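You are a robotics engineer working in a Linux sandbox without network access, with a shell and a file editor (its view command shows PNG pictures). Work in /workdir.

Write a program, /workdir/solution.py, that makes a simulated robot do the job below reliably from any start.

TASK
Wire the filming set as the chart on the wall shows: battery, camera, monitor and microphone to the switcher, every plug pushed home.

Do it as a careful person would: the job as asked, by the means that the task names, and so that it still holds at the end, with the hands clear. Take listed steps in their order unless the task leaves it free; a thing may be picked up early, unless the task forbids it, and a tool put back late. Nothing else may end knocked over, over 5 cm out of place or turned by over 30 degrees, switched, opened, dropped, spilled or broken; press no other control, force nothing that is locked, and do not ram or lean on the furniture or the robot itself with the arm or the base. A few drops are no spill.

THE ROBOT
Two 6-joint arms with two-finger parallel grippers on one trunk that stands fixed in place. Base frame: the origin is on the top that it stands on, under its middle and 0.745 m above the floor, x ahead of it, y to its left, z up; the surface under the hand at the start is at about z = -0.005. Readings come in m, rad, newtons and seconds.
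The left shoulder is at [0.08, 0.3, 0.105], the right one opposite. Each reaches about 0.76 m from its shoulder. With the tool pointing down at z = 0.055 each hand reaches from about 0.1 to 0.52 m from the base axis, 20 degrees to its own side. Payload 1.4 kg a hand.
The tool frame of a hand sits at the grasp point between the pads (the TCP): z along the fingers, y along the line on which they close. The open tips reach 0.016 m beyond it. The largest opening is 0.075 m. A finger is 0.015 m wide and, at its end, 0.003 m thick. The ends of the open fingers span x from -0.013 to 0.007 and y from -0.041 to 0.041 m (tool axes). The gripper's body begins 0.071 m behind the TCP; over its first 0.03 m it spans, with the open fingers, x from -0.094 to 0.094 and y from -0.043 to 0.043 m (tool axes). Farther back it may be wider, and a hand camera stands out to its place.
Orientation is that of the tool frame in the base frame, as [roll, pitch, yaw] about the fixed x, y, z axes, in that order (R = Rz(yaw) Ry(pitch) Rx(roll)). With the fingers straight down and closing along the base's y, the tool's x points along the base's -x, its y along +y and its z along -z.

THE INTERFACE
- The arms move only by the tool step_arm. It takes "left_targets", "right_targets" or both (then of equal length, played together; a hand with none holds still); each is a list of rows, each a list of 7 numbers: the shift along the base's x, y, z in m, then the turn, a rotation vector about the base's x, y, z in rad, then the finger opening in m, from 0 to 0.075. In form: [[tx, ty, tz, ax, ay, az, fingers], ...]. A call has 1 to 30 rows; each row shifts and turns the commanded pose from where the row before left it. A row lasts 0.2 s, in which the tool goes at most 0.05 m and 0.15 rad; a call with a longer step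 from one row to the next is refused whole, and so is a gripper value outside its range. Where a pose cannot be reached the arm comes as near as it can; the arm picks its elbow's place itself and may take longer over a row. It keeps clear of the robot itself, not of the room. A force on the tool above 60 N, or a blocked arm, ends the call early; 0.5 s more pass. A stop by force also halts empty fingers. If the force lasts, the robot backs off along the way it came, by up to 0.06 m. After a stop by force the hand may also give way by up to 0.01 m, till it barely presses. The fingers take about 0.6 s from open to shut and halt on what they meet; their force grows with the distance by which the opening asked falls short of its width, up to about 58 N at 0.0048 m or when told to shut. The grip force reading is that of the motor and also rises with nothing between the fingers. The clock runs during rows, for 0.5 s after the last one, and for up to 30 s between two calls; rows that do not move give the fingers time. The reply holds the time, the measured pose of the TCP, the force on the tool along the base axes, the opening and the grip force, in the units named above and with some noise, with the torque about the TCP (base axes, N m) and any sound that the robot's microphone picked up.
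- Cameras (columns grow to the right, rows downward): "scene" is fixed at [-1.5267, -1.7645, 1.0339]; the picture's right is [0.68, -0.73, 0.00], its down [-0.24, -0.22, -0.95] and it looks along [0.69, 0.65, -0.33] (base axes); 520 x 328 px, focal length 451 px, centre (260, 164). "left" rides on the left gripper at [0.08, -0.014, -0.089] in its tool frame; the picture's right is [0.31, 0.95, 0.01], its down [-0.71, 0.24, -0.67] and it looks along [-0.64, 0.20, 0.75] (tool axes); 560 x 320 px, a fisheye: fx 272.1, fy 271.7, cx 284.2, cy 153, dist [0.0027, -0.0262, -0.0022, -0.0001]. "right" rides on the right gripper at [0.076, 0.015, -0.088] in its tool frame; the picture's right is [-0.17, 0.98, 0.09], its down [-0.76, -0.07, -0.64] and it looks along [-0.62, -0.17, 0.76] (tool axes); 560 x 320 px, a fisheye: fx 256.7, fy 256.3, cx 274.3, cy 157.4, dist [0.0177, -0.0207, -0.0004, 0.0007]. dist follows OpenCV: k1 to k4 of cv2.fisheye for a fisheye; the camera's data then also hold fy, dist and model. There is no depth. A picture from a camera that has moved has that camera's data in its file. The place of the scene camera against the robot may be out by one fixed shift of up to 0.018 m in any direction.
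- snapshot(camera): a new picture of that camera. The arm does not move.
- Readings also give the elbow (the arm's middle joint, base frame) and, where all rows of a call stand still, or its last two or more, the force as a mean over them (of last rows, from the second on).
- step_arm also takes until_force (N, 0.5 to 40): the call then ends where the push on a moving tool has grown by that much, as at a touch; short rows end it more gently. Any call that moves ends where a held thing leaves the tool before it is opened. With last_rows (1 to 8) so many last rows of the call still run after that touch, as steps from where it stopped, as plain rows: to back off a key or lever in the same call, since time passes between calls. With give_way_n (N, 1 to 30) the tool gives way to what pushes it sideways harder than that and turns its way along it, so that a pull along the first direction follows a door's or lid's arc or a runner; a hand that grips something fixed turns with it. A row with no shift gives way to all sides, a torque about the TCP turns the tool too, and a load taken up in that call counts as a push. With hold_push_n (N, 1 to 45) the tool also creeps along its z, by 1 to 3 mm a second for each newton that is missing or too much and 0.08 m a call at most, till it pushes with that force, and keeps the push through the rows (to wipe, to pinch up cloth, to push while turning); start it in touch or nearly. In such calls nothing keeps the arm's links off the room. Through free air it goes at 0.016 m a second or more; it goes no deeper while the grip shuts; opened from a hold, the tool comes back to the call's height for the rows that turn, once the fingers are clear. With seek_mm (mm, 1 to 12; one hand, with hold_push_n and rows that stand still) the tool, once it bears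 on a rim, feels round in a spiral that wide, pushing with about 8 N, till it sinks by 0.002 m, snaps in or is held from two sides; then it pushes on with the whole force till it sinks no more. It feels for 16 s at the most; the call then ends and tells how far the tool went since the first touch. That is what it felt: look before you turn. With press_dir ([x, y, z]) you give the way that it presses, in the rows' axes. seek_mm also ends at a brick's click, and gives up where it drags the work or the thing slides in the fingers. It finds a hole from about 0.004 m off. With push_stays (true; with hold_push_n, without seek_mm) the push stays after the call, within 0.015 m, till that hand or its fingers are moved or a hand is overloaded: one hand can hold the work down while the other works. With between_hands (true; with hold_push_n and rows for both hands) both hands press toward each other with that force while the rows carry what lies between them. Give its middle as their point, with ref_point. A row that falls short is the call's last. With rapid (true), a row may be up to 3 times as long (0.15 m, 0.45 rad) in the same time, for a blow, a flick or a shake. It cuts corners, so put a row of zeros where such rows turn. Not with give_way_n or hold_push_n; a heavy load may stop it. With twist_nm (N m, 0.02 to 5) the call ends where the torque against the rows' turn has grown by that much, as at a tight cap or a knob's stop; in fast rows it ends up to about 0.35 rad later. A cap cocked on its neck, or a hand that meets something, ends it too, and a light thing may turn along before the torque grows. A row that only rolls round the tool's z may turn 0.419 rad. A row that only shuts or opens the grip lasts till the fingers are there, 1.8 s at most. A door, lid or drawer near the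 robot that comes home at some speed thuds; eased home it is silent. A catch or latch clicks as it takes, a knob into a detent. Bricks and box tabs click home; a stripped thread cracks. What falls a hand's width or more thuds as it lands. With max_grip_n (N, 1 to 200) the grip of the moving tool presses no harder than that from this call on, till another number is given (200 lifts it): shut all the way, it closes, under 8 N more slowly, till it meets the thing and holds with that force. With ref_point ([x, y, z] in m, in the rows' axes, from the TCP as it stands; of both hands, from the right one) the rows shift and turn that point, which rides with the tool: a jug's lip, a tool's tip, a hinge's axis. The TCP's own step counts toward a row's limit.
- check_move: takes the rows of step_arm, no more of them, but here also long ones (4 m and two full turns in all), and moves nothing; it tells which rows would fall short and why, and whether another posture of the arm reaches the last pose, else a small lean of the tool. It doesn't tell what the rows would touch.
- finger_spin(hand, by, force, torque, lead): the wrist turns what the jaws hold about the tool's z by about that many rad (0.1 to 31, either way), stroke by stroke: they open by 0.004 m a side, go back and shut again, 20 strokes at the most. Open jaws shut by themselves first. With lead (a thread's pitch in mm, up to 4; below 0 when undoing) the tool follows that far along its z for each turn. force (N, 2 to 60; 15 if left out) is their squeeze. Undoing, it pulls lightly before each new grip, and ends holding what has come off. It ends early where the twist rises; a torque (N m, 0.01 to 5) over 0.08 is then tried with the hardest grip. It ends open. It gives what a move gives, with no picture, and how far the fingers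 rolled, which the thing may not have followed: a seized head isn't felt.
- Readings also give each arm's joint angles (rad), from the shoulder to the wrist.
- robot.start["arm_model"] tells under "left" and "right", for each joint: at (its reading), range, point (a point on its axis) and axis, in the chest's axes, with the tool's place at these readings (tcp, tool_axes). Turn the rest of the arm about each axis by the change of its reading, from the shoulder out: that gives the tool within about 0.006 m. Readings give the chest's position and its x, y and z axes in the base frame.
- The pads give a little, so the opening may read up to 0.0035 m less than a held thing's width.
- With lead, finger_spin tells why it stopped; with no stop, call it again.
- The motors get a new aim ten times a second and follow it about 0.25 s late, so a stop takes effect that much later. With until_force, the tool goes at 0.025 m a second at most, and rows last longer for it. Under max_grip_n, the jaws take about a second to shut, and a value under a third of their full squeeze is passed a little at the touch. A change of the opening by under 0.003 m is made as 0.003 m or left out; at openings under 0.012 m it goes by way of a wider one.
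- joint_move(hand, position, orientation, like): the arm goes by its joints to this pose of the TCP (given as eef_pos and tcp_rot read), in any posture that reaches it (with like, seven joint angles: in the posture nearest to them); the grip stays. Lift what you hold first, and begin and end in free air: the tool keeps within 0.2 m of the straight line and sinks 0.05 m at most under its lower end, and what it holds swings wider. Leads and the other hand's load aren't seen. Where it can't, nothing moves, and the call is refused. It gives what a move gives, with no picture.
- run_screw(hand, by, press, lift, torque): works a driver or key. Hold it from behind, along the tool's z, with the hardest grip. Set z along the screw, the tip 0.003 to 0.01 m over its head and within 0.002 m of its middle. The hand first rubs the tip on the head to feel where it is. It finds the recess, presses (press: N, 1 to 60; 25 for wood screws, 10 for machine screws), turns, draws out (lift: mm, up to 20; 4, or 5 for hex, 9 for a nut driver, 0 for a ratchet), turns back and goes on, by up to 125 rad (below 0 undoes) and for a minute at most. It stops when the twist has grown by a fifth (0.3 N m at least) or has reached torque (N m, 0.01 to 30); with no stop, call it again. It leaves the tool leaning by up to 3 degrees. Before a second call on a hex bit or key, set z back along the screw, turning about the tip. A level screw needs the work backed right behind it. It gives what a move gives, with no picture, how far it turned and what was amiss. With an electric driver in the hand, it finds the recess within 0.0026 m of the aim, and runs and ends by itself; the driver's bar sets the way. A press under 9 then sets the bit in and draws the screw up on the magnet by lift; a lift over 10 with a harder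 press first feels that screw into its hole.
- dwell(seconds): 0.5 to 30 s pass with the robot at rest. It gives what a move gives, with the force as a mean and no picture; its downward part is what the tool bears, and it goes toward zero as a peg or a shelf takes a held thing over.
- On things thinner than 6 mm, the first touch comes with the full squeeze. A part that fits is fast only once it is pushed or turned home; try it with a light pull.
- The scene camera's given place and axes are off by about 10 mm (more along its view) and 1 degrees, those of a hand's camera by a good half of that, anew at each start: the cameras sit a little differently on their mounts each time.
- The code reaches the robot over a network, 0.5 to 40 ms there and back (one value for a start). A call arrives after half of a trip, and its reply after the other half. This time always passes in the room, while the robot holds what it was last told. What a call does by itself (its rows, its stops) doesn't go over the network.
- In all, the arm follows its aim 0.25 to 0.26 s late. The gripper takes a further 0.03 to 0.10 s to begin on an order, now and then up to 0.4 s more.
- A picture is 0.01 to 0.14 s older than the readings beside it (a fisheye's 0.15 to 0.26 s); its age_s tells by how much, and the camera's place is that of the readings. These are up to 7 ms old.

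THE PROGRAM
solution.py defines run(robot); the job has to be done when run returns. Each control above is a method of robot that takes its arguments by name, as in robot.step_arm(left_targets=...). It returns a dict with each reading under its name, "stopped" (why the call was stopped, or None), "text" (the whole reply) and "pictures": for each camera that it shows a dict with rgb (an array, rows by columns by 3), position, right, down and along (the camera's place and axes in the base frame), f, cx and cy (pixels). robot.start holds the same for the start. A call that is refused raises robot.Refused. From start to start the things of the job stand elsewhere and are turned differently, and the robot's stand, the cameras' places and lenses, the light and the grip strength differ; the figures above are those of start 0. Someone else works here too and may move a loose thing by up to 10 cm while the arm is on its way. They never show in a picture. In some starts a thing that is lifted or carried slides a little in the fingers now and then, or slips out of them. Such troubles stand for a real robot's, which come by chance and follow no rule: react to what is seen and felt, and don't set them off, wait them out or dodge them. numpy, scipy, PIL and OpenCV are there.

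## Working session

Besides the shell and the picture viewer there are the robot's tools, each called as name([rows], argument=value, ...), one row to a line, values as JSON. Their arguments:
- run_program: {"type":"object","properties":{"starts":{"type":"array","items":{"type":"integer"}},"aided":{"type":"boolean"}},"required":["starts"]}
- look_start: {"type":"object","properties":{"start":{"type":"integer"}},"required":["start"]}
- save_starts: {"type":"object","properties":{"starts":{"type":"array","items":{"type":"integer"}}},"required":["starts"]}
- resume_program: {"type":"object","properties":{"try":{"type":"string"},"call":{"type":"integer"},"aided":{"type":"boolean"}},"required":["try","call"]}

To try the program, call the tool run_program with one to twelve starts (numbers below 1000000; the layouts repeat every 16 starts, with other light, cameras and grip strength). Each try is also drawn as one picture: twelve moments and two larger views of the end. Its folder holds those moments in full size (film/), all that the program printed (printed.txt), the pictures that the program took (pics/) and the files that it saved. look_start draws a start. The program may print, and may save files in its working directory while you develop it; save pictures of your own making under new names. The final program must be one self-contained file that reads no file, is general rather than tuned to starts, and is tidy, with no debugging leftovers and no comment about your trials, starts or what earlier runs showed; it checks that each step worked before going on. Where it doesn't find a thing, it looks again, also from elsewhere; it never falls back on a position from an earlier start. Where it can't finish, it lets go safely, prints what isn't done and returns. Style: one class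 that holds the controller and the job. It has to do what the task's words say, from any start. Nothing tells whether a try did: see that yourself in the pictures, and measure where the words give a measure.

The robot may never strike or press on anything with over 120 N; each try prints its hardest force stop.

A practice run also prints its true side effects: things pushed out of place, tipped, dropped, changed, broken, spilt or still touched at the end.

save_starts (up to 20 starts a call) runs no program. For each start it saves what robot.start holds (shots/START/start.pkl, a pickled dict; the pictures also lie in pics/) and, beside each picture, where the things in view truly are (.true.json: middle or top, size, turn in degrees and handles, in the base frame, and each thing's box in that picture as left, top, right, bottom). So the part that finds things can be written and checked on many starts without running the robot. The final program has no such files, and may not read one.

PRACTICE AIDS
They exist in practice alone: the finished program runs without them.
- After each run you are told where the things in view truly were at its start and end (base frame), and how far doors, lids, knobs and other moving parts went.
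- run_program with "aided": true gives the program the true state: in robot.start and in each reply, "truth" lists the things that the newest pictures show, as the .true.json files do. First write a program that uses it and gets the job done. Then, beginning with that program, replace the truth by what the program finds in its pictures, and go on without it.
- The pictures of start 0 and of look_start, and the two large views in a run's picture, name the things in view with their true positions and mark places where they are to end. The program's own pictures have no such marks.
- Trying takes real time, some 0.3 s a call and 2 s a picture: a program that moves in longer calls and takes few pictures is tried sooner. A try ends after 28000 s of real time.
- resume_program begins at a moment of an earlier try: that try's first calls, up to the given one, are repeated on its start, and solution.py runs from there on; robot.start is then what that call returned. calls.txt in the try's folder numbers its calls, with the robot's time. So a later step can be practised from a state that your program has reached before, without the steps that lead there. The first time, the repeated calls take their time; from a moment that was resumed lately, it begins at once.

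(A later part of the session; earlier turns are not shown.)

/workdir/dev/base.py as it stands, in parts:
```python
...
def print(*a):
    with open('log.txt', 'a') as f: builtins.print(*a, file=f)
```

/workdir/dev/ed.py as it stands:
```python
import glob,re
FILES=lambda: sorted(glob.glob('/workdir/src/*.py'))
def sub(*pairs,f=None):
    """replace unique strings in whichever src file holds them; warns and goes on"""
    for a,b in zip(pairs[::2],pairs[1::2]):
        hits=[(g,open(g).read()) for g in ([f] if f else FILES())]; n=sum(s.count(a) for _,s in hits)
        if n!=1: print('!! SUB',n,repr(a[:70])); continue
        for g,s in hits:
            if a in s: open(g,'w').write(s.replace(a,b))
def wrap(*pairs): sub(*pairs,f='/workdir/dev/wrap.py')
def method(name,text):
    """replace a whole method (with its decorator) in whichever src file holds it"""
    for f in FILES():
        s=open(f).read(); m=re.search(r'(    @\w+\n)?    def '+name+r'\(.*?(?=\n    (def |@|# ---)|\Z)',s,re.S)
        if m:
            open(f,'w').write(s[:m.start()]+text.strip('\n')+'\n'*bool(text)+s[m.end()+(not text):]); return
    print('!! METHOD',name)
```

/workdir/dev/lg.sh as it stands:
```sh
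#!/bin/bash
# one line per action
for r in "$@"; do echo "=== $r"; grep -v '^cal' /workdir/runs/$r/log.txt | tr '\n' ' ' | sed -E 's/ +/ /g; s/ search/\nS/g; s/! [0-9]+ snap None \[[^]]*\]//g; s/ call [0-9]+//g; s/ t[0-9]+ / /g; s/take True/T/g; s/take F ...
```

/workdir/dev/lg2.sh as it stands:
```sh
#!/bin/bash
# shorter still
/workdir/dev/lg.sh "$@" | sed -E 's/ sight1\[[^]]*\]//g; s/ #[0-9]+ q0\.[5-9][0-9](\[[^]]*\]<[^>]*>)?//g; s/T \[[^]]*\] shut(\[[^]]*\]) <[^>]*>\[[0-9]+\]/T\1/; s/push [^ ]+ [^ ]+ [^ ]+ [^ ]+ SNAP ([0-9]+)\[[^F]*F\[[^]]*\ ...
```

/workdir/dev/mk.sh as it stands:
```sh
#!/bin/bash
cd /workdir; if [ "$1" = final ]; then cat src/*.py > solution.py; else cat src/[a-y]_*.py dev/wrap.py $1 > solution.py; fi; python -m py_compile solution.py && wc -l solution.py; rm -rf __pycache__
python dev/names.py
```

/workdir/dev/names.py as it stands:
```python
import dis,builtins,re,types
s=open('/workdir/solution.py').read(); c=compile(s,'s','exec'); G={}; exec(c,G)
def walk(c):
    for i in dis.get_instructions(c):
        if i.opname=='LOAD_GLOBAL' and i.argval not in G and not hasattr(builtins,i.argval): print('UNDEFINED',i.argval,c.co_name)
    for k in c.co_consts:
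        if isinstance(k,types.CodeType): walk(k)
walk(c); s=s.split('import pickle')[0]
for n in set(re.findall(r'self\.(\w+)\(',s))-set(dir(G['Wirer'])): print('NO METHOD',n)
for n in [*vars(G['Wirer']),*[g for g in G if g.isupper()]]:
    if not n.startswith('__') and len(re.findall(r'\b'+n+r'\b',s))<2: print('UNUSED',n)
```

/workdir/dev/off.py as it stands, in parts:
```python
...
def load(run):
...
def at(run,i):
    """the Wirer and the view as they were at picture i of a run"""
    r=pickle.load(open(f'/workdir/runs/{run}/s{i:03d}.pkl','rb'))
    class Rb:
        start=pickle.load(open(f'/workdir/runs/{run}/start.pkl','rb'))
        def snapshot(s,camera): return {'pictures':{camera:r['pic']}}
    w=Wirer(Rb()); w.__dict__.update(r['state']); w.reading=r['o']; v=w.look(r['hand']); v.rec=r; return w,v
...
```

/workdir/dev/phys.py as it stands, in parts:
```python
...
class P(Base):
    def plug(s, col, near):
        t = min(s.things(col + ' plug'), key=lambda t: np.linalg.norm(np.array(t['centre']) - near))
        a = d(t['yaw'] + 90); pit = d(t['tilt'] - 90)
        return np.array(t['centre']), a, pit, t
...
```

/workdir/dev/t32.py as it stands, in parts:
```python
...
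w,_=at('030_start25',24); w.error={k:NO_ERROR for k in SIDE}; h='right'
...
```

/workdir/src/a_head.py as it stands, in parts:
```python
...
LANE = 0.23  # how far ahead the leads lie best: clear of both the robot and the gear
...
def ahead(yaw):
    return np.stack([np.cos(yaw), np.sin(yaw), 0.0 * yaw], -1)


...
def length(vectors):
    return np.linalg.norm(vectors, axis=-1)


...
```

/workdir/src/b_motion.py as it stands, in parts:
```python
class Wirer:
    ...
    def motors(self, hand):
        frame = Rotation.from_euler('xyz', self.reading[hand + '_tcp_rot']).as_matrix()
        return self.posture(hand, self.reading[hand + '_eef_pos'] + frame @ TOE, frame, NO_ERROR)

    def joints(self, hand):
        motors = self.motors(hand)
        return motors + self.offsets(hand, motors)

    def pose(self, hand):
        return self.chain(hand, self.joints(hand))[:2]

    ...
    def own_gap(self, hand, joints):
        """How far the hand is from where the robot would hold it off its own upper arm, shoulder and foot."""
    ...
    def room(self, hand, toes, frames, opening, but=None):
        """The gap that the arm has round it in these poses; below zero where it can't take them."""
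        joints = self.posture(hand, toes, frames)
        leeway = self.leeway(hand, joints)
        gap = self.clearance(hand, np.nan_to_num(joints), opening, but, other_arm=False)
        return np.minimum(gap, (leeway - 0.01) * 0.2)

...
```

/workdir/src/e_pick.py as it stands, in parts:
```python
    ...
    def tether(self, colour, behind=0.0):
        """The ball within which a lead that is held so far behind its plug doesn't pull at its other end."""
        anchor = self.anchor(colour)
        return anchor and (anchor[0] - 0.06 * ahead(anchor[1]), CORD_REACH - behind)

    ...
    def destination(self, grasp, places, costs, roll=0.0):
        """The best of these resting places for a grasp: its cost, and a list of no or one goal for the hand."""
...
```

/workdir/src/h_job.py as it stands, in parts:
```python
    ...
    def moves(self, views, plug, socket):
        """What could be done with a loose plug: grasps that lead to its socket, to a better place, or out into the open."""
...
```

```bash
cd /workdir/dev && cat > t36.py <<'E'
from t32 import *
g=w.own_gap('right',Q); print('wrong',((g>0)!=ok).sum(),'bad but free',np.round(np.sort(g[~ok])[-16:]*1e3),'ok but hit',np.round(np.sort(g[ok])[:8]*1e3))
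R=pickle.load(open('reached.pkl','rb'))
for h in R: print(h,np.round(np.sort(w.own_gap(h,R[h]))[:25]*1e3))
u,_=at('030_start25',147); t0=u.reading['t']; t1=at('030_start25',149)[0].reading['t']
for k,o in pickle.load(open('/workdir/runs/030_start25/moves.pkl','rb')):
    if t0<o['t']<t1 and 'right_targets' in k:
        u.reading=o; q=u.joints('right'); print(np.round(u.pose('right')[0]*1e3),np.round(np.degrees(q)),'%.0f %.0f'%(1e3*u.own_gap('right',q),1e3*w.own_gap('right',u.motors('right'))))
print(u.error['right'][:6],u.error['right'][12:])
E
OMP_NUM_THREADS=1 python t36.py
```

```text
wrong 42 bad but free [ 3.  4.  4.  5.  5.  6.  7.  7.  8.  8. 14. 21. 25. 31. 70. 89.] ok but hit [-11. -10.  -2.  -1.  -0.  -0.   1.   1.]
left [-5. -5. -4. -0. -0. -0.  0.  2.  4.  7. 11. 11. 12. 13. 13. 15. 16. 16. 17. 17. 19. 19. 20. 20. 20.]
right [-6. -6. -6. -6. -6. -6. -6. -6. -6. -6. -6. -4. -4. -3. -3. -3. -3. -3. -3. -3. -3. -3. -3. -3. -3.]
[ 170. -322.   45.] [  6. -31. 140.  69.   1. -39.] 1 4
[ 168. -315.   10.] [ 10. -31. 148.  61.   2. -44.] -4 -2
[ 168. -316.    9.] [  9. -31. 148.  61.   2. -44.] -4 -1
[ 167. -316.   -9.] [  9. -30. 152.  56.   2. -44.] -8 -4
[ 168. -316.   -9.] [  9. -29. 152.  56.   2. -44.] -7 -3
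[ 168. -316.   -9.] [  9. -29. 152.  56.   2. -44.] -7 -3
[ 170. -316.   51.] [  9. -32. 139.  71.   2. -44.] -3 1
[ 188. -268.   24.] [ 34. -31. 145.  66.   3. -80.] 7 9
[ 190. -269.    1.] [ 33. -30. 149.  60.   3. -81.] 9 13
[ 189. -269.   -7.] [ 33. -29. 151.  58.   3. -81.] 7 11
[ 189. -269.   -7.] [ 34. -29. 151.  58.   3. -81.] 8 11
[ 190. -269.   43.] [ 33. -32. 141.  71.   3. -81.] 11 14
[-0.   -0.02 -0.02  0.02  0.04  0.02] [ 0.05 -0.09  0.13  0.    0.    0.  ]
```

```bash
cd /workdir/dev && grep -B1 -h "haul" ../runs/030_start{19,21,22,28,25}/log.txt ../runs/027_start{4,7,8,13,14}/log.txt | cut -c1-150; grep -c "^DO" ../runs/030_*/log.txt ../runs/027_*/log.txt ../runs/022_*/log.txt | tr '\n' ' '
cat > e14.py <<'E'
from ed import *
method('haul','''
    def haul(self, grasp):
        """A goal for a grasp that drags its plug towards the open lane or out from under other cords; as for destination."""
        steps = np.multiply.outer([0.06, 0.1, 0.15, 0.2], ahead(np.arange(16) * np.pi / 8)).reshape(-1, 3)
        toes, off, behind = grasp.toe + steps, LANE - grasp.plug.place[0], grasp.spot[3]
        good = self.room(grasp.hand, toes, grasp.frame, 0.04) > 0.012
        if tether := self.tether(grasp.plug.colour, behind):
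            good &= length(toes - tether[0]) < max(tether[1] * grasp.plug.seen, length(grasp.toe - tether[0]))
        pulls = grasp.spot[:2] + steps[:, :2] - grasp.plug.place[:2]
        drags = pulls * np.maximum(1 - behind / length(pulls), 0)[:, None]
        wanted = max(off, 0.1) if off > 0.03 else min(off, -0.09)
        costs = np.where(good, np.abs(drags - [wanted, 0]) @ [20, 3], np.inf) + max(0, 4 - 40 * abs(off)) - 8 * behind
        best = np.argmin(costs)
        return costs[best], [(toes[best], grasp.frame, steps[best] / length(steps[best]))] * int(good[best])
''')
E
OMP_NUM_THREADS=1 python t30.py "[('030_start25',109,118),('030_start25',54,63)]"; python e14.py;  OMP_NUM_THREADS=1 python t30.py "[('030_start25',109,118),('030_start25',138,147),('030_start25',54,63)]"
```

```text
 search #95 w[440 204]<86>0.15 y[152 -180]<-99>1.00 y[148 232]<118>0.98
DO call 370 #95 t702 left white [384 -34] <98> way <-180 32> cord25? haul [233 -32]<-180> cost 7.2
--
 search #61 w[346 15]<-58>0.90
DO call 262 #61 t507 left white [263 189] <-74> way <0 32> cord20 haul [190 268]<135> cost 5.3
--
 search #64 w[254 255]<109>0.42
DO call 244 #64 t526 right white [240 133] <57> way <0 32> cord13? haul [236 66]<-90> cost 8.9
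--
 search #119 y[146 -386]<-77>1.01
DO call 600 #119 t1102 left yellow [145 -209] <-109> way <0 32> cord18 haul [248 -201]<0> cost 4.7
--
 search #126 y[140 -393]<-83>1.01
DO call 627 #126 t1152 right yellow [167 -177] <-99> way <-180 3> cord22 haul [266 -180]<0> cost 5.2
--
 search #130 y[114 -403]<-103>1.01
DO call 647 #130 t1184 left yellow [199 -182] <-99> way <0 32> cord24 haul [260 -173]<0> cost 5.6
--
 search #137 y[114 -402]<-105>1.01
DO call 675 #137 t1234 right yellow [211 -184] <-101> way <-180 32> cord24 haul [270 -187]<0> cost 5.5
--
 search #233 y[226 -356]<-13>0.96
DO call 1227 #233 t2070 right yellow [175 -331] <-61> way <0 3> cord6 haul [171 -384]<-90> cost 9.4
../runs/030_start19/log.txt:14 ../runs/030_start21/log.txt:13 ../runs/030_start22/log.txt:15 ../runs/030_start25/log.txt:33 ../runs/030_start28/log.txt:19 ../runs/027_start12/log.txt:16 ../runs/027_start13/log.txt:20 ../runs/027_start14/log.txt:13 ../runs/027_start3/log.txt:25 ../runs/027_start4/log.txt:30 ../runs/027_start5/log.txt:18 ../runs/027_start6/log.txt:8 ../runs/027_start7/log.txt:12 ../runs/027_start8/log.txt:18 ../runs/027_start9/log.txt:13 ../runs/022_start0/log.txt:14 ../runs/022_start1/log.txt:11 ../runs/022_start10/log.txt:15 ../runs/022_start11/log.txt:11 ../runs/022_start15/log.txt:11 ../runs/022_start2/log.txt:15 ../runs/022_start3/log.txt:27 ../runs/022_start8/log.txt:29 030_start25 109 118 y[ 146 -386  -76]1.01/29
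   yellow haul mic left [ 145 -209 -108   18] [ 0 32] [ 247 -201] cl0.13 c4.7
   time 4 0
030_start25 54 63 w[ 254  255 2989]0.42/38?
   white haul bat right [ 240  133 2937   13] [ 0 32] [236  66] cl0.02 c8.9
   time 9 1
030_start25 109 118 y[ 146 -386  -76]1.01/29
   yellow haul mic left [ 149 -189 -100   20] [ 0 32] [292 -40] cl0.09 c5.3
   time 4 0
030_start25 138 147 y[ 116 -398 -115]1.00/39
   yellow haul mic left [ 225 -212  -95   22] [ 0 32] [302 -18] cl0.00 c4.6
   time 4 1
030_start25 54 63 w[ 254  255 2989]0.42/38?
   white haul bat right [ 240  133 2937   13] [ 0 32] [291 149] cl0.02 c8.2
   time 9 1
```

```bash
cd /workdir && dev/mk.sh && OMP_NUM_THREADS=1 python dev/mock.py 027_start6 60 8
```

```text
1727 solution.py
UNUSED run
    #38 q0.68 sight1[1.8 -0.3 0.1] sight1[0.1 0.0 0.1] #39 q0.67[2.3 0.5 0.8]<-0 -1> push   2[72.6 0.2 4.6]F[1 -1 -1]
    after  sight0[0.0 0.0 0.0] [-7.0 -0.0 5.4] true 
    #41 q0.66 sight0[0.0 0.0 0.0]
  ==> -
 search #53 w[341 -257]<-115>0.98 w[428 169]<61>0.89 r[250 -87]<-99>1.03 r[230 330]<114>1.02 b[461 36]<-7>0.15 y[146 250]<126>0.96 y[152 -192]<-96>0.9
DO call 165 #53 t0 left blue [363 55] <-19> way <0 32> cord10? haul [155 57]<-180> cost 5.4
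  take False  None
  ==> -
mock took 100 s
```

run_program(starts=[25,16,17,18,20,23,24,26,27,29,30,31], aided=true)

```text
start 25: the program ran to its end; ended at 1192 s after 664 calls; force stops 0; side effects: none; picture: runs/032_start25/film.png
truly, at the start (base frame, m): yellow lead middle [0.141, -0.155, -0.005]; yellow plug middle [0.145, -0.382, -0.001], turned 170.0 degrees; red lead middle [0.241, 0.116, -0.005]; red plug middle [0.272, 0.329, -0.001], turned -10.0 degrees; red plug middle [0.187, -0.077, -0.001], turned 119.0 degrees; white lead middle [0.263, -0.009, -0.005]; white plug middle [0.3, 0.208, -0.001], turned -11.0 degrees; white plug middle [0.251, -0.231, -0.001], turned 179.0 degrees; blue lead middle [0.317, -0.017, -0.005]; blue plug middle [0.402, 0.186, -0.001], turned -28.0 degrees; blue plug middle [0.273, -0.235, -0.001], turned 173.0 degrees; battery middle [0.512, 0.287, 0.071], turned -65.0 degrees; monitor middle [0.392, -0.303, 0.095], turned -105.0 degrees; small fountain tier middle [0.448, 0.389, 0.008], turned -82.0 degrees; microphone middle [0.299, -0.421, 0.104], turned -157.0 degrees; camera middle [0.481, 0.125, 0.07], turned -100.0 degrees
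truly, at the end (base frame, m): yellow lead middle [0.231, -0.258, 0.021]; yellow plug middle [0.364, -0.135, 0.036], turned -105.0 degrees; yellow plug middle [0.281, -0.434, 0.036], turned -101.0 degrees; red lead middle [0.299, 0.074, 0.011]; red plug middle [0.424, 0.132, 0.036], turned -105.0 degrees; red plug middle [0.376, -0.048, 0.035], turned -105.0 degrees; white lead middle [0.31, 0.181, 0.012]; white plug middle [0.418, 0.268, 0.036], turned -100.0 degrees; white plug middle [0.398, 0.037, 0.036], turned -106.0 degrees; blue lead middle [0.237, -0.158, 0.009]; blue plug middle [0.365, -0.09, 0.035], turned -105.0 degrees; blue plug middle [0.313, -0.282, 0.035], turned -103.0 degrees; microphone middle [0.352, -0.449, 0.104], turned -102.0 degrees; monitor middle [0.393, -0.303, 0.095], turned -105.0 degrees; small fountain tier middle [0.448, 0.389, 0.008], turned -82.0 degrees; battery middle [0.499, 0.251, 0.071], turned -103.0 degrees

start 16: the program ran to its end; ended at 1004 s after 560 calls; force stops 0; side effects: none; picture: runs/032_start16/film.png
truly, at the start (base frame, m): yellow lead middle [0.167, 0.063, -0.002]; yellow plug middle [0.24, 0.282, 0.002], turned -20.0 degrees; yellow plug middle [0.143, -0.166, 0.002], turned -174.0 degrees; red lead middle [0.305, 0.125, -0.002]; red plug middle [0.379, 0.332, 0.001], turned -34.0 degrees; red plug middle [0.228, -0.082, 0.001], turned 159.0 degrees; white lead middle [0.273, -0.071, -0.001]; white plug middle [0.306, 0.146, 0.002], turned -11.0 degrees; white plug middle [0.212, -0.28, 0.002], turned 153.0 degrees; blue lead middle [0.354, 0.003, -0.002]; blue plug middle [0.433, 0.207, 0.001], turned -13.0 degrees; blue plug middle [0.329, -0.211, 0.001], turned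 -170.0 degrees; battery middle [0.521, 0.34, 0.072], turned -63.0 degrees; monitor middle [0.437, -0.236, 0.095], turned -101.0 degrees; microphone middle [0.372, -0.368, 0.104], turned -115.0 degrees; camera middle [0.519, 0.186, 0.071], turned -96.0 degrees
truly, at the end (base frame, m): yellow lead middle [0.291, -0.202, 0.024]; yellow plug middle [0.413, -0.067, 0.038], turned -101.0 degrees; yellow plug middle [0.353, -0.374, 0.038], turned -101.0 degrees; red lead middle [0.327, 0.122, 0.013]; red plug middle [0.454, 0.201, 0.037], turned -99.0 degrees; red plug middle [0.419, 0.019, 0.037], turned -101.0 degrees; white lead middle [0.351, 0.227, 0.016]; white plug middle [0.475, 0.31, 0.037], turned -98.0 degrees; white plug middle [0.435, 0.102, 0.037], turned -101.0 degrees; blue lead middle [0.287, -0.095, 0.013]; blue plug middle [0.411, -0.023, 0.037], turned -100.0 degrees; blue plug middle [0.366, -0.222, 0.037], turned -102.0 degrees; microphone middle [0.423, -0.388, 0.104], turned -101.0 degrees; monitor middle [0.445, -0.238, 0.095], turned -101.0 degrees; small fountain tier middle [0.453, 0.43, 0.01], turned -101.0 degrees; large fountain tier middle [0.367, 0.617, 0.013], turned -118.0 degrees

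start 17: the program ran to its end; ended at 977 s after 528 calls; force stops 0; side effects: none; picture: runs/032_start17/film.png
truly, at the start (base frame, m): yellow lead middle [0.181, -0.127, 0.0]; yellow plug middle [0.157, 0.1, 0.003], turned 23.0 degrees; yellow plug middle [0.184, -0.358, 0.003], turned 175.0 degrees; red lead middle [0.313, -0.187, 0.001]; red plug middle [0.349, 0.023, 0.003], turned -21.0 degrees; red plug middle [0.296, -0.391, 0.003], turned 167.0 degrees; white lead middle [0.231, -0.223, 0.0]; white plug middle [0.231, -0.005, 0.003], turned -11.0 degrees; white plug middle [0.208, -0.438, 0.003], turned 159.0 degrees; blue lead middle [0.309, -0.051, 0.0]; blue plug middle [0.297, 0.169, 0.003], turned 10.0 degrees; blue plug middle [0.342, -0.269, 0.004], turned -164.0 degrees; battery middle [0.421, 0.296, 0.072], turned -85.0 degrees; fountain crown middle [0.385, 0.392, 0.011], turned -83.0 degrees; monitor middle [0.436, -0.314, 0.095], turned -93.0 degrees; camera middle [0.45, 0.133, 0.071], turned -69.0 degrees
truly, at the end (base frame, m): yellow lead middle [0.271, -0.283, 0.018]; yellow plug middle [0.376, -0.149, 0.039], turned -95.0 degrees; yellow plug middle [0.363, -0.437, 0.038], turned -94.0 degrees; red lead middle [0.271, -0.196, 0.015]; red plug middle [0.369, -0.106, 0.039], turned -96.0 degrees; red plug middle [0.357, -0.309, 0.038], turned -95.0 degrees; white lead middle [0.286, 0.151, 0.021]; white plug middle [0.392, 0.268, 0.038], turned -90.0 degrees; white plug middle [0.379, 0.019, 0.038], turned -95.0 degrees; blue lead middle [0.268, 0.0, 0.015]; blue plug middle [0.363, 0.109, 0.038], turned -93.0 degrees; blue plug middle [0.372, -0.065, 0.038], turned -94.0 degrees; small fountain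 tier middle [0.277, 0.394, 0.012], turned -71.0 degrees; large fountain tier middle [0.278, 0.526, 0.015], turned -87.0 degrees; fountain crown middle [0.385, 0.392, 0.011], turned -83.0 degrees; microphone middle [0.432, -0.441, 0.103], turned -94.0 degrees

start 18: the program ran to its end; ended at 1177 s after 677 calls; force stops 0; side effects: none; picture: runs/032_start18/film.png
truly, at the start (base frame, m): yellow lead middle [0.177, -0.106, 0.001]; yellow plug middle [0.157, 0.123, 0.005], turned 14.0 degrees; yellow plug middle [0.162, -0.335, 0.005], turned 178.0 degrees; red lead middle [0.191, 0.092, 0.001]; red plug middle [0.164, 0.305, 0.004], turned 11.0 degrees; red plug middle [0.237, -0.116, 0.004], turned -146.0 degrees; white lead middle [0.355, 0.069, 0.002]; white plug middle [0.243, 0.249, 0.005], turned 55.0 degrees; white plug middle [0.39, -0.144, 0.005], turned -177.0 degrees; blue lead middle [0.33, 0.069, 0.001]; blue plug middle [0.298, 0.282, 0.004], turned 23.0 degrees; blue plug middle [0.297, -0.144, 0.004], turned 172.0 degrees; battery middle [0.438, 0.36, 0.071], turned -106.0 degrees; monitor middle [0.475, -0.222, 0.094], turned -90.0 degrees; camera middle [0.454, 0.21, 0.07], turned -83.0 degrees; microphone middle [0.422, -0.374, 0.102], turned -97.0 degrees
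truly, at the end (base frame, m): yellow lead middle [0.326, -0.212, 0.025]; yellow plug middle [0.414, -0.057, 0.039], turned -90.0 degrees; yellow plug middle [0.415, -0.374, 0.039], turned -90.0 degrees; red lead middle [0.295, 0.119, 0.018]; red plug middle [0.403, 0.216, 0.038], turned -92.0 degrees; red plug middle [0.404, 0.025, 0.039], turned -89.0 degrees; white lead middle [0.296, 0.201, 0.023]; white plug middle [0.394, 0.321, 0.039], turned 91.0 degrees; white plug middle [0.404, 0.107, 0.038], turned 88.0 degrees; blue lead middle [0.3, -0.109, 0.015]; blue plug middle [0.404, -0.017, 0.038], turned -88.0 degrees; blue plug middle [0.405, -0.222, 0.038], turned -90.0 degrees; small fountain tier middle [0.318, 0.437, 0.013], turned -57.0 degrees; battery middle [0.47, 0.321, 0.071], turned -90.0 degrees; large fountain tier middle [0.258, 0.67, 0.016], turned -128.0 degrees; microphone middle [0.482, -0.374, 0.102], turned -90.0 degrees

start 20: the program ran to its end; ended at 1038 s after 597 calls; force stops 0; side effects: none; picture: runs/032_start20/film.png
truly, at the start (base frame, m): yellow lead middle [0.137, 0.085, -0.002]; yellow plug middle [0.223, 0.29, 0.002], turned -22.0 degrees; yellow plug middle [0.158, -0.131, 0.002], turned -151.0 degrees; red lead middle [0.298, 0.081, -0.002]; red plug middle [0.346, 0.296, 0.001], turned -2.0 degrees; red plug middle [0.225, -0.127, 0.001], turned 156.0 degrees; white lead middle [0.249, -0.127, -0.001]; white plug middle [0.24, 0.09, 0.002], turned -19.0 degrees; white plug middle [0.257, -0.347, 0.001], turned 176.0 degrees; blue lead middle [0.317, 0.001, -0.002]; blue plug middle [0.417, 0.182, 0.001], turned -49.0 degrees; blue plug middle [0.32, -0.213, 0.001], turned -169.0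 degrees; battery middle [0.47, 0.348, 0.069], turned -147.0 degrees; microphone middle [0.375, -0.394, 0.099], turned -95.0 degrees; monitor middle [0.44, -0.258, 0.092], turned -100.0 degrees; camera middle [0.506, 0.182, 0.068], turned -90.0 degrees
truly, at the end (base frame, m): yellow lead middle [0.287, -0.227, 0.023]; yellow plug middle [0.405, -0.092, 0.036], turned -100.0 degrees; yellow plug middle [0.353, -0.398, 0.036], turned -100.0 degrees; red lead middle [0.318, 0.103, 0.013]; red plug middle [0.44, 0.169, 0.035], turned -100.0 degrees; red plug middle [0.409, -0.01, 0.036], turned -98.0 degrees; white lead middle [0.34, 0.2, 0.017]; white plug middle [0.463, 0.302, 0.036], turned -98.0 degrees; white plug middle [0.424, 0.072, 0.036], turned -99.0 degrees; blue lead middle [0.28, -0.126, 0.012]; blue plug middle [0.403, -0.05, 0.035], turned -100.0 degrees; blue plug middle [0.363, -0.245, 0.035], turned -100.0 degrees; microphone middle [0.419, -0.409, 0.099], turned -100.0 degrees; small fountain tier middle [0.38, 0.447, 0.01], turned -59.0 degrees; monitor middle [0.44, -0.258, 0.092], turned -100.0 degrees; fountain crown middle [0.502, 0.491, 0.009], turned -145.0 degrees

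start 23: the program ran to its end; ended at 951 s after 525 calls; force stops 0; side effects: none; picture: runs/032_start23/film.png
truly, at the start (base frame, m): yellow lead middle [0.192, -0.012, 0.0]; yellow plug middle [0.184, 0.214, 0.004], turned 17.0 degrees; yellow plug middle [0.145, -0.233, 0.004], turned 177.0 degrees; red lead middle [0.346, -0.013, 0.001]; red plug middle [0.288, 0.154, 0.004], turned -15.0 degrees; red plug middle [0.409, -0.202, 0.004], turned 167.0 degrees; white lead middle [0.281, -0.137, 0.001]; white plug middle [0.309, 0.077, 0.005], turned -18.0 degrees; white plug middle [0.294, -0.357, 0.004], turned -178.0 degrees; blue lead middle [0.328, -0.024, 0.002]; blue plug middle [0.338, 0.178, 0.004], turned 17.0 degrees; blue plug middle [0.33, -0.241, 0.004], turned -171.0 degrees; battery middle [0.41, 0.288, 0.071], turned -85.0 degrees; monitor middle [0.507, -0.263, 0.094], turned -87.0 degrees; camera middle [0.471, 0.163, 0.07], turned -93.0 degrees; small fountain tier middle [0.345, 0.403, 0.013], turned -98.0 degrees
truly, at the end (base frame, m): yellow lead middle [0.349, -0.268, 0.026]; yellow plug middle [0.435, -0.108, 0.039], turned 93.0 degrees; yellow plug middle [0.452, -0.409, 0.039], turned 92.0 degrees; red lead middle [0.308, 0.074, 0.017]; red plug middle [0.394, 0.168, 0.038], turned -96.0 degrees; red plug middle [0.422, -0.027, 0.038], turned -87.0 degrees; white lead middle [0.304, 0.159, 0.022]; white plug middle [0.403, 0.267, 0.039], turned -87.0 degrees; white plug middle [0.417, 0.055, 0.038], turned -88.0 degrees; blue lead middle [0.328, -0.168, 0.014]; blue plug middle [0.424, -0.068, 0.038], turned -87.0 degrees; blue plug middle [0.435, -0.267, 0.038], turned -87.0 degrees; small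 fountain tier middle [0.345, 0.403, 0.013], turned -98.0 degrees; large fountain tier middle [0.238, 0.599, 0.016], turned -34.0 degrees; battery middle [0.48, 0.27, 0.071], turned -88.0 degrees; fountain crown middle [0.467, 0.446, 0.011], turned -91.0 degrees

start 24: the program ran to its end; ended at 1179 s after 663 calls; force stops 0; side effects: none; picture: runs/032_start24/film.png
truly, at the start (base frame, m): yellow lead middle [0.244, -0.018, -0.003]; yellow plug middle [0.176, 0.201, 0.001], turned 16.0 degrees; yellow plug middle [0.253, -0.238, 0.001], turned 162.0 degrees; red lead middle [0.287, 0.039, -0.002]; red plug middle [0.26, 0.25, 0.0], turned 5.0 degrees; red plug middle [0.219, -0.142, 0.001], turned 128.0 degrees; white lead middle [0.306, -0.045, 0.0]; white plug middle [0.352, 0.168, 0.001], turned -23.0 degrees; white plug middle [0.311, -0.265, 0.001], turned 177.0 degrees; blue lead middle [0.358, 0.074, -0.003]; blue plug middle [0.316, 0.282, 0.0], turned 39.0 degrees; blue plug middle [0.391, -0.144, 0.0], turned -162.0 degrees; camera middle [0.439, 0.31, 0.07], turned -48.0 degrees; microphone middle [0.443, -0.328, 0.102], turned -147.0 degrees; battery middle [0.412, 0.442, 0.071], turned -52.0 degrees; monitor middle [0.487, -0.171, 0.094], turned -86.0 degrees
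truly, at the end (base frame, m): yellow lead middle [0.323, -0.175, 0.017]; yellow plug middle [0.41, -0.02, 0.037], turned -86.0 degrees; yellow plug middle [0.429, -0.321, 0.037], turned -86.0 degrees; red lead middle [0.283, 0.156, 0.011]; red plug middle [0.382, 0.247, 0.036], turned -88.0 degrees; red plug middle [0.395, 0.064, 0.037], turned -85.0 degrees; white lead middle [0.278, 0.249, 0.017]; white plug middle [0.375, 0.371, 0.036], turned -84.0 degrees; white plug middle [0.389, 0.149, 0.036], turned -87.0 degrees; blue lead middle [0.315, -0.042, 0.015]; blue plug middle [0.397, 0.022, 0.036], turned -87.0 degrees; blue plug middle [0.406, -0.175, 0.036], turned -90.0 degrees; small fountain tier middle [0.225, 0.513, 0.009], turned -138.0 degrees; battery middle [0.455, 0.376, 0.071], turned -86.0 degrees; camera middle [0.463, 0.252, 0.07], turned -86.0 degrees; microphone middle [0.498, -0.316, 0.102], turned -86.0 degrees

start 26: the program ran to its end; ended at 751 s after 439 calls; force stops 0; side effects: none; picture: runs/032_start26/film.png
truly, at the start (base frame, m): yellow lead middle [0.179, 0.13, -0.001]; yellow plug middle [0.204, 0.355, 0.003], turned 2.0 degrees; yellow plug middle [0.197, -0.097, 0.003], turned 177.0 degrees; red lead middle [0.186, -0.004, 0.001]; red plug middle [0.26, 0.119, 0.002], turned -93.0 degrees; red plug middle [0.205, -0.207, 0.002], turned 173.0 degrees; white lead middle [0.331, -0.075, -0.001]; white plug middle [0.371, 0.141, 0.003], turned -9.0 degrees; white plug middle [0.271, -0.286, 0.003], turned 167.0 degrees; blue lead middle [0.296, 0.108, -0.001]; blue plug middle [0.309, 0.324, 0.002], turned -30.0 degrees; blue plug middle [0.306, -0.112, 0.002], turned -175.0 degrees; battery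 middle [0.449, 0.377, 0.07], turned -71.0 degrees; camera middle [0.472, 0.198, 0.069], turned -97.0 degrees; microphone middle [0.416, -0.408, 0.101], turned -130.0 degrees; monitor middle [0.449, -0.231, 0.093], turned -94.0 degrees
truly, at the end (base frame, m): yellow lead middle [0.295, -0.221, 0.025]; yellow plug middle [0.394, -0.067, 0.038], turned -95.0 degrees; yellow plug middle [0.373, -0.386, 0.037], turned -94.0 degrees; red lead middle [0.276, -0.11, 0.014]; red plug middle [0.389, -0.025, 0.037], turned -95.0 degrees; red plug middle [0.37, -0.226, 0.037], turned -93.0 degrees; white lead middle [0.308, 0.212, 0.018]; white plug middle [0.417, 0.321, 0.037], turned -93.0 degrees; white plug middle [0.4, 0.098, 0.037], turned -95.0 degrees; blue lead middle [0.301, 0.131, 0.012]; blue plug middle [0.4, 0.212, 0.037], turned -103.0 degrees; blue plug middle [0.392, 0.015, 0.037], turned -91.0 degrees; small fountain tier middle [0.391, 0.479, 0.011], turned -58.0 degrees; microphone middle [0.441, -0.39, 0.101], turned -94.0 degrees; large fountain tier middle [0.301, 0.627, 0.014], turned -99.0 degrees; monitor middle [0.449, -0.231, 0.093], turned -94.0 degrees

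start 27: the program ran to its end; ended at 899 s after 501 calls; force stops 0; side effects: none; picture: runs/032_start27/film.png
truly, at the start (base frame, m): yellow lead middle [0.23, 0.055, -0.003]; yellow plug middle [0.201, 0.24, 0.001], turned 58.0 degrees; yellow plug middle [0.137, -0.144, 0.001], turned 168.0 degrees; red lead middle [0.339, 0.058, -0.003]; red plug middle [0.299, 0.274, 0.0], turned 24.0 degrees; red plug middle [0.344, -0.163, 0.0], turned -179.0 degrees; white lead middle [0.246, -0.039, -0.003]; white plug middle [0.314, 0.172, 0.001], turned -15.0 degrees; white plug middle [0.183, -0.251, 0.001], turned 159.0 degrees; blue lead middle [0.31, -0.102, -0.001]; blue plug middle [0.383, 0.098, 0.0], turned -16.0 degrees; blue plug middle [0.302, -0.299, 0.0], turned -142.0 degrees; battery middle [0.511, 0.313, 0.069], turned -96.0 degrees; microphone middle [0.375, -0.408, 0.099], turned -85.0 degrees; monitor middle [0.447, -0.264, 0.092], turned -99.0 degrees; camera middle [0.489, 0.159, 0.068], turned -90.0 degrees
truly, at the end (base frame, m): yellow lead middle [0.295, -0.232, 0.018]; yellow plug middle [0.399, -0.087, 0.036], turned -102.0 degrees; yellow plug middle [0.362, -0.403, 0.036], turned -99.0 degrees; red lead middle [0.336, 0.171, 0.016]; red plug middle [0.406, 0.207, 0.035], turned -113.0 degrees; red plug middle [0.403, 0.002, 0.034], turned -116.0 degrees; white lead middle [0.33, 0.203, 0.014]; white plug middle [0.434, 0.32, 0.036], turned -95.0 degrees; blue lead middle [0.341, -0.09, 0.028]; blue plug middle [0.398, -0.044, 0.035], turned -102.0 degrees; blue plug middle [0.374, -0.253, 0.036], turned -101.0 degrees; microphone middle [0.429, -0.413, 0.099], turned -99.0 degrees; monitor middle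 [0.452, -0.265, 0.092], turned -99.0 degrees; battery middle [0.511, 0.313, 0.069], turned -96.0 degrees; camera middle [0.478, 0.175, 0.068], turned -114.0 degrees; fountain crown middle [0.512, 0.434, 0.008], turned -60.0 degrees

start 29: the program ran to its end; ended at 1496 s after 829 calls; force stops 1, the hardest at 90 N; side effects: gear camera tipped; gear camera was pushed out of place; picture: runs/032_start29/film.png
truly, at the start (base frame, m): yellow lead middle [0.204, -0.177, -0.005]; yellow plug middle [0.255, -0.403, -0.001], turned -163.0 degrees; red lead middle [0.216, -0.046, -0.004]; red plug middle [0.237, 0.175, -0.002], turned 0.0 degrees; red plug middle [0.182, -0.266, -0.002], turned 170.0 degrees; white lead middle [0.305, -0.017, -0.005]; white plug middle [0.353, 0.2, -0.001], turned -8.0 degrees; white plug middle [0.245, -0.23, -0.001], turned 166.0 degrees; blue lead middle [0.341, 0.068, -0.004]; blue plug middle [0.347, 0.285, -0.002], turned -32.0 degrees; blue plug middle [0.327, -0.151, -0.002], turned 160.0 degrees; battery middle [0.522, 0.318, 0.07], turned -130.0 degrees; monitor middle [0.431, -0.277, 0.095], turned -97.0 degrees; camera middle [0.502, 0.159, 0.069], turned -99.0 degrees; microphone middle [0.377, -0.451, 0.103], turned -158.0 degrees; small fountain tier middle [0.34, 0.455, 0.007], turned -157.0 degrees
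truly, at the end (base frame, m): yellow lead middle [0.27, -0.247, 0.013]; yellow plug middle [0.39, -0.121, 0.036], turned -99.0 degrees; yellow plug middle [0.341, -0.415, 0.036], turned -100.0 degrees; red lead middle [0.281, -0.118, 0.024]; red plug middle [0.387, -0.075, 0.036], turned -103.0 degrees; red plug middle [0.355, -0.262, 0.036], turned -101.0 degrees; white lead middle [0.329, 0.174, 0.031]; white plug middle [0.449, 0.296, 0.035], turned -96.0 degrees; white plug middle [0.408, 0.053, 0.036], turned -99.0 degrees; blue lead middle [0.283, -0.033, 0.018]; blue plug middle [0.316, 0.091, 0.04], turned 66.0 degrees; small fountain tier middle [0.34, 0.455, 0.007], turned -157.0 degrees; microphone middle [0.411, -0.427, 0.103], turned -100.0 degrees; monitor middle [0.437, -0.276, 0.095], turned -100.0 degrees; camera middle [0.382, 0.153, 0.042], turned 153.0 degrees; large fountain tier middle [0.366, 0.651, 0.011], turned -53.0 degrees

start 30: the program did not end by itself; ended at 507 s after 233 calls; force stops 0; side effects: gear blue lead is still touched; picture: runs/032_start30/film.png
truly, at the start (base frame, m): yellow lead middle [0.18, -0.106, 0.0]; yellow plug middle [0.08, 0.096, 0.004], turned 14.0 degrees; yellow plug middle [0.298, -0.301, 0.004], turned -162.0 degrees; red lead middle [0.243, 0.118, 0.0]; red plug middle [0.181, 0.329, 0.004], turned 17.0 degrees; red plug middle [0.323, -0.089, 0.004], turned -159.0 degrees; white lead middle [0.36, -0.057, 0.002]; white plug middle [0.276, 0.147, 0.004], turned 21.0 degrees; white plug middle [0.427, -0.267, 0.004], turned -166.0 degrees; blue lead middle [0.319, 0.105, 0.0]; blue plug middle [0.275, 0.322, 0.004], turned 11.0 degrees; blue plug middle [0.35,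 -0.114, 0.004], turned -176.0 degrees; camera middle [0.437, 0.281, 0.073], turned -75.0 degrees; battery middle [0.391, 0.4, 0.074], turned -79.0 degrees; monitor middle [0.522, -0.153, 0.097], turned -80.0 degrees; microphone middle [0.531, -0.324, 0.105], turned -48.0 degrees
truly, at the end (base frame, m): yellow lead middle [0.18, -0.106, 0.0]; yellow plug middle [0.08, 0.096, 0.004], turned 14.0 degrees; yellow plug middle [0.298, -0.301, 0.004], turned -162.0 degrees; red lead middle [0.243, 0.118, 0.0]; red plug middle [0.181, 0.329, 0.004], turned 17.0 degrees; red plug middle [0.323, -0.089, 0.004], turned -159.0 degrees; white lead middle [0.338, -0.068, 0.004]; white plug middle [0.173, 0.074, 0.006], turned -134.0 degrees; white plug middle [0.453, -0.254, 0.004], turned 21.0 degrees; blue lead middle [0.291, -0.114, 0.012]; blue plug middle [0.206, 0.07, 0.009], turned 26.0 degrees; blue plug middle [0.446, -0.167, 0.04], turned -79.0 degrees; switcher middle [0.487, 0.069, 0.038], turned -80.0 degrees; battery middle [0.391, 0.4, 0.074], turned -79.0 degrees; small fountain tier middle [0.309, 0.525, 0.012], turned -42.0 degrees; camera middle [0.437, 0.281, 0.073], turned -75.0 degrees

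start 31: the program ran to its end; ended at 784 s after 463 calls; force stops 0; side effects: none; picture: runs/032_start31/film.png
truly, at the start (base frame, m): yellow lead middle [0.113, -0.037, -0.004]; yellow plug middle [0.165, 0.147, 0.0], turned -50.0 degrees; yellow plug middle [0.229, -0.218, 0.0], turned -129.0 degrees; red lead middle [0.236, 0.125, -0.004]; red plug middle [0.219, 0.346, -0.001], turned 4.0 degrees; red plug middle [0.252, -0.096, -0.001], turned -176.0 degrees; white lead middle [0.248, 0.017, -0.002]; white plug middle [0.268, 0.228, 0.0], turned -22.0 degrees; white plug middle [0.314, -0.19, 0.0], turned -148.0 degrees; blue lead middle [0.366, -0.055, -0.004]; blue plug middle [0.378, 0.161, -0.001], turned -15.0 degrees; blue plug middle [0.402, -0.271, -0.001], turned 177.0 degrees; battery middle [0.373, 0.344, 0.069], turned -21.0 degrees; camera middle [0.49, 0.238, 0.068], turned -94.0 degrees; monitor middle [0.495, -0.197, 0.092], turned -91.0 degrees; microphone middle [0.484, -0.379, 0.1], turned -105.0 degrees
truly, at the end (base frame, m): yellow lead middle [0.336, -0.191, 0.018]; yellow plug middle [0.431, -0.04, 0.035], turned -90.0 degrees; yellow plug middle [0.428, -0.35, 0.035], turned -91.0 degrees; red lead middle [0.313, -0.09, 0.013]; red plug middle [0.421, 0.003, 0.036], turned -91.0 degrees; red plug middle [0.419, -0.196, 0.035], turned -91.0 degrees; white lead middle [0.32, 0.251, 0.013]; white plug middle [0.424, 0.357, 0.035], turned -90.0 degrees; white plug middle [0.422, 0.13, 0.035], turned -90.0 degrees; blue lead middle [0.317, 0.138, 0.011]; blue plug middle [0.422, 0.237, 0.035], turned -93.0 degrees; blue plug middle [0.421, 0.045, 0.035], turned -91.0 degrees; small fountain tier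 middle [0.288, 0.488, 0.008], turned -88.0 degrees; large fountain tier middle [0.253, 0.67, 0.012], turned -120.0 degrees; fountain crown middle [0.433, 0.518, 0.007], turned -124.0 degrees; microphone middle [0.497, -0.351, 0.1], turned -91.0 degrees
```

```bash
cd /workdir; cat runs/032_start30/printed.txt | tail -5; tail -5 runs/032_start30/calls.txt | cut -c1-200; tail -8 runs/032_start30/log.txt | cut -c1-200; ls -la --time-style=full-iso runs/032_start30 | tail -4; dev/lg2.sh 032_start29 | cut -c1-330
```

```text
229 500.1 s step_arm
230 501.2 s step_arm
231 502.7 s step_arm
232 505.6 s step_arm
233 506.5 s step_arm
    #58 q0.69 sight1[1.7 -0.9 -0.4] sight1[0.0 1.8 -0.1] #59 q0.67[-0.7 -0.7 -0.3]<0 2> push [-2.3 0.7 -0.8]<0 -2>  28[-3.4 -1.5 -1.4][-6.3 2.3 -4.2]<2 -5>F[1 0 0]
    after  sight1[9.8 -0.4 0.3] [-16.8 0.4 1.6] true [-15.6 0.4 1.2]<1 -2>
    ! 216 snap None ['push', 'push', 'press', 'press']
    #61 q0.71 sight1[0.2 -0.4 -1.2] sight1[0.4 -1.4 1.1] #62 q0.69[-1.0 -0.4 -0.1]<0 1> push [-2.4 -0.3 1.6]<0 -1> SNAP 16[9.4 0.1 1.7][6.8 0.1 0.2]<0 -2>F[-12 -1 -4]
  ==> SEATED
 search #64 b[303 138]<88>0.95
DO call 221 #64 t488 right blue [293 69] <72> way <0 32> cord7 lay [233 18]<118> cost 4.1
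  take True [-0.4 -0.2 1.0] shut[2.3] <0 32>[14]
-rw-r--r--   1 agent agent  543801 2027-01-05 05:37:53.769572771 +0000 s064.pkl
-rw-r--r--   1 agent agent  543802 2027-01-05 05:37:55.937121411 +0000 s065.pkl
-rw-r--r--   1 agent agent  108719 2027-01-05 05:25:56.783118353 +0000 solution.py
-rw-r--r--   1 agent agent    4646 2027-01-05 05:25:57.995925560 +0000 start.pkl
=== 032_start29

S #25 DO STAND battery [-133 409]<-30> [-146 336]<0> shut[11.9] ~ battery [522 318 -40] [511 281 -9]
S #30 DO STAND microphone [-138 -346]<-59> [-150 -372]<-0> shut[34.3] ~ microphone [377 -451 -68] [394 -427 -10]
S #32 left blue [346 291] <63> <0 43> camera c5.6 T[19.9] #33 q0.48 #34 q0.48[-1.2 0.8 1.2]<-1 -2> SNAP18 SEATED
S #36 b[335 -191]<-78>0.95 left blue [335 -191] <-78> <0 37> IN 2 c1.0 T[20.3] SNAP20 SEATED
S #43 right white [350 204] <79> <0 43> battery c6.9 F -
S #48 right white [351 167] <86> <0 32> cord4 lay [247 204]<115> c10.4 T[2.8] - ~ camera [502 159 -9] [449 158 3]
S #53 right yellow [251 -393] <-77> <0 37> microphone c10.4 T[12.9] ! 263 stopped in row 6 right hand: the arm was blocked [push, push, press, press] push [-8.2 -0.0 0.3]<0 -1> 28[42.5 0.5 -0.1][22.2 0.2 0.3]<0 -1>F[-2 -1 2] ~ microphone [394 -427 -10] [376 -421 -10] after [29.7 -0.0 0.5] true [22.2 0.2 0.3]<0 -1> ~ microphone [
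S #103 y[200 -81]<65>1.01 left yellow [200 -81] <65> <-180 3> lay [170 -80]<134> c18.3 T[12.6] CL1.00 -
S #105 y[178 -57]<88>1.03 right yellow [178 -57] <88> <0 37> MIC c1.3 T[12.9] SNAP24 SEATED
S #109 right white [237 244] <114> <0 43> battery c8.8 T[12.9] ROLL SNAP28 SEATED ~ switcher [468 -42 -8] [469 -68 -8] ~ camera [449 158 3] [423 132 63]
S #113 w[276 -25]<-78>1.04 left white [262 34] <-70> <0 32> cord6 lay [227 54]<-117> c4.3 ~ battery [511 281 -9] [531 283 -9] T[3.8] - ~ camera [423 132 63] [380 157 -129]
S #118 w[201 -6]<-112>0.97 left white [201 -6] <-112> <0 37> 12 V c5.8 F -
S #123 w[202 -7]<-117>0.99 left white [202 -7] <-117> <0 37> 12 V c5.7 F -
S #134 w[201 -7]<-113>0.99 right white [201 -7] <-113> <-180 3> lay [200 0]<-117> c8.8 T[12.9] -
S #136 w[196 -14]<-108>0.97 right white [196 -14] <-108> <-180 3> lay [290 20]<-103> c5.0 T[12.9] -
S #139 w[302 20]<-97>0.99 left white [302 20] <-97> <0 37> 12 V c0.5 ! 597 stopped in row 4 left hand: the force on the tool passed its limit at 90 N the readings [take, settle, settle, shift] NO SETTLE #141 left [296 11 8] [14 30 21] take F - ~ camera [380 157 -129] [385 172 -130]
S #143 w[299 -1]<-89>0.99 left white [299 -1] <-89> <0 32> lay [290 0]<-102> c3.0 T[12.9] -
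S #154 w[295 -4]<-84>1.02 right white [292 36] <-84> <-180 3> cord4 lay [197 130]<-132> c4.9 T[2.4] -
S #156 w[182 86]<-94>1.00 left white [182 86] <-94> <0 37> 12 V c0.9 T[12.6] SNAP20 SEATED
S #161 r[224 176]<104>1.01 r[223 -270]<-105>0.95 right red [224 176] <104> <0 37> OUT c15.5 T[19.9] SNAP18 SEATED
S #165 r[226 -256]<-99>0.99 right red [255 -122] <-95> <-180 3> cord14 haul [116 -67]<158> c8.4 T[3.2] - ~ camera [385 172 -130] [382 156 -119]
S #171 r[110 -206]<-93>0.88 left red [108 -127] <-89> <0 32> cord8 lay [249 -251]<-59> c5.8 T[1.0] -
S #173 r[270 -279]<-63>0.92 right red [270 -279] <-63> <0 37> monitor c0.7 T[19.9] SNAP20 SEATED push [23.4 -0.6 -0.0]<0 0> SNAP 24[14.5 2.3 3.1][30.5 -0.3 1.0]<0 0>F[-15 1 -1] PRESS_HOME #178 microphone True shut[12.9] END seated 8 calls 829 pics 178 t 1496 real 2455 
```

```bash
cd /workdir && dev/lg2.sh 032_start27 | cut -c1-330; cat runs/032_*/printed.txt | head
```

```text
=== 032_start27

S #25 DO STAND microphone [-177 -373]<13> [-143 -358]<-0> shut[32.6] ~ microphone [375 -408 5] [407 -410 -8]
S #28 right blue [302 -298] <-48> <0 37> monitor c4.0 T[18.9] SNAP10 SEATED
S #33 b[382 96]<66>0.95 right blue [382 96] <66> <0 37> OUT c0.8 T[18.9] SNAP10 SEATED
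S #38 left red [301 280] <107> <-180 32> lay [260 280]<84> c8.9 T[18.9] -
S #40 left red [263 286] <84> <0 43> camera c8.0 T[19.2] SNAP14 SEATED
S #44 r[339 -138]<-69>0.97 left red [339 -138] <-69> <0 37> IN 2 c0.7 T[18.9] SNAP14 SEATED
S #57 right yellow [138 -126] <-103> <-180 3> lay [230 -400]<-90> c17.1 F -
S #63 left white [307 134] <76> <0 3> cord4 lay [295 289]<51> c13.7 T[2.6] - NO TRAVEL #64 left [293 285 41] [220 100 120] <-46 5 98 77 0 -31> at [203 140 118] look_at ~ camera [489 159 0] [478 175 -24]
S #65 left white [275 -93] <-127> <0 37> 12 V c14.7 T[12.2] SNAP14 SEATED
S #69 w[233 328]<-150>0.97 left white [269 346] <-162> <-180 3> cord4 lay [301 305]<62> c4.8 T[2.6] -
S #72 w[322 363]<97>0.98 left white [322 363] <97> <0 43> battery c0.6 T[12.2] SNAP8 SEATED
S #76 y[207 256]<132>0.97 y[136 -138]<-118>0.91 left yellow [136 -138] <-118> <0 32> lay [320 -120]<-24> c18.3 F -
S #78 y[207 257]<132>0.95 y[134 -137]<-117>0.88 right yellow [134 -137] <-117> <-180 3> lay [230 -400]<-90> c17.7 F -
S #81 y[139 -132]<-106>0.97 y[212 257]<136>0.95 right yellow [139 -132] <-106> <-180 3> lay [230 -400]<-91> c17.1 F -
S #92 y[138 -127]<-107>1.00 y[206 254]<136>0.97 left yellow [138 -127] <-107> <0 32> haul [240 -119]<0> c21.9 F -
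S #95 y[208 256]<136>0.97 y[135 -139]<-114>0.90 right yellow [148 -102] <-106> <-180 3> cord4 lay [230 -360]<-90> c18.5 T[2.6] -
S #99 y[204 47]<104>0.99 y[230 -397]<-91>0.98 right yellow [230 -397] <-91> <0 37> microphone c9.8 T[12.2] CL0.28 SNAP18 SEATED ~ microphone [407 -410 -8] [429 -413 -9]
S #103 y[199 -23]<101>0.96 right yellow [199 -23] <101> <0 37> MIC c0.7 T[12.2] SNAP14 SEATED END seated 8 calls 501 pics 106 t 899 real 1481 
```

```bash
cd /workdir && free -m; ps aux --sort=-rss | head -5 | cut -c1-200; cat /sys/fs/cgroup/memory.max /sys/fs/cgroup/memory.peak /sys/fs/cgroup/memory.events 2>&1 | head -12; dmesg 2>/dev/null | tail -3; grep -h END runs/032_*/log.txt; ls runs/032_start30 | grep -v "^s0"; wc -c runs/032_start30/printed.txt; df -h /workdir | tail -1
```

```text
               total        used        free      shared  buff/cache   available
Mem:            3984         384        2969          13         876        3599
Swap:              0           0           0
USER       PID %CPU %MEM    VSZ   RSS TTY      STAT START   TIME COMMAND
root         1  0.4  0.3  66008 13916 ?        S<Ll Jan04   2:06 /process_api --firecracker-init --addr 0.0.0.0:2024 --max-ws-buffer-size 32768 --block-local-connections --log-vsock-port 5002 --contro
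agent     9243  0.0  0.1   7112  4228 ?        R    06:08   0:00 ps aux --sort=-rss
agent      448  0.0  0.0   6012  3504 ?        Ss   Jan04   0:00 bash /dev/fd/3
cat: /sys/fs/cgroup/memory.max: No such file or directory
cat: /sys/fs/cgroup/memory.peak: No such file or directory
cat: /sys/fs/cgroup/memory.events: No such file or directory
END seated 8 calls 560 pics 105 t 1004 real 1561
END seated 8 calls 528 pics 115 t 977 real 1491
END seated 8 calls 677 pics 118 t 1177 real 2008
END seated 8 calls 597 pics 98 t 1038 real 1740
END seated 8 calls 525 pics 101 t 951 real 1567
END seated 8 calls 663 pics 116 t 1179 real 2024
END seated 8 calls 664 pics 130 t 1192 real 1845
END seated 8 calls 439 pics 78 t 751 real 1274
END seated 8 calls 501 pics 106 t 899 real 1481
END seated 8 calls 829 pics 178 t 1496 real 2455
END seated 8 calls 463 pics 75 t 784 real 1303
calls.txt
film
film.png
log.txt
pics
printed.txt
push.txt
solution.py
start.pkl
0 runs/032_start30/printed.txt
/dev/vda        252G  7.3G   74G   9% /
```

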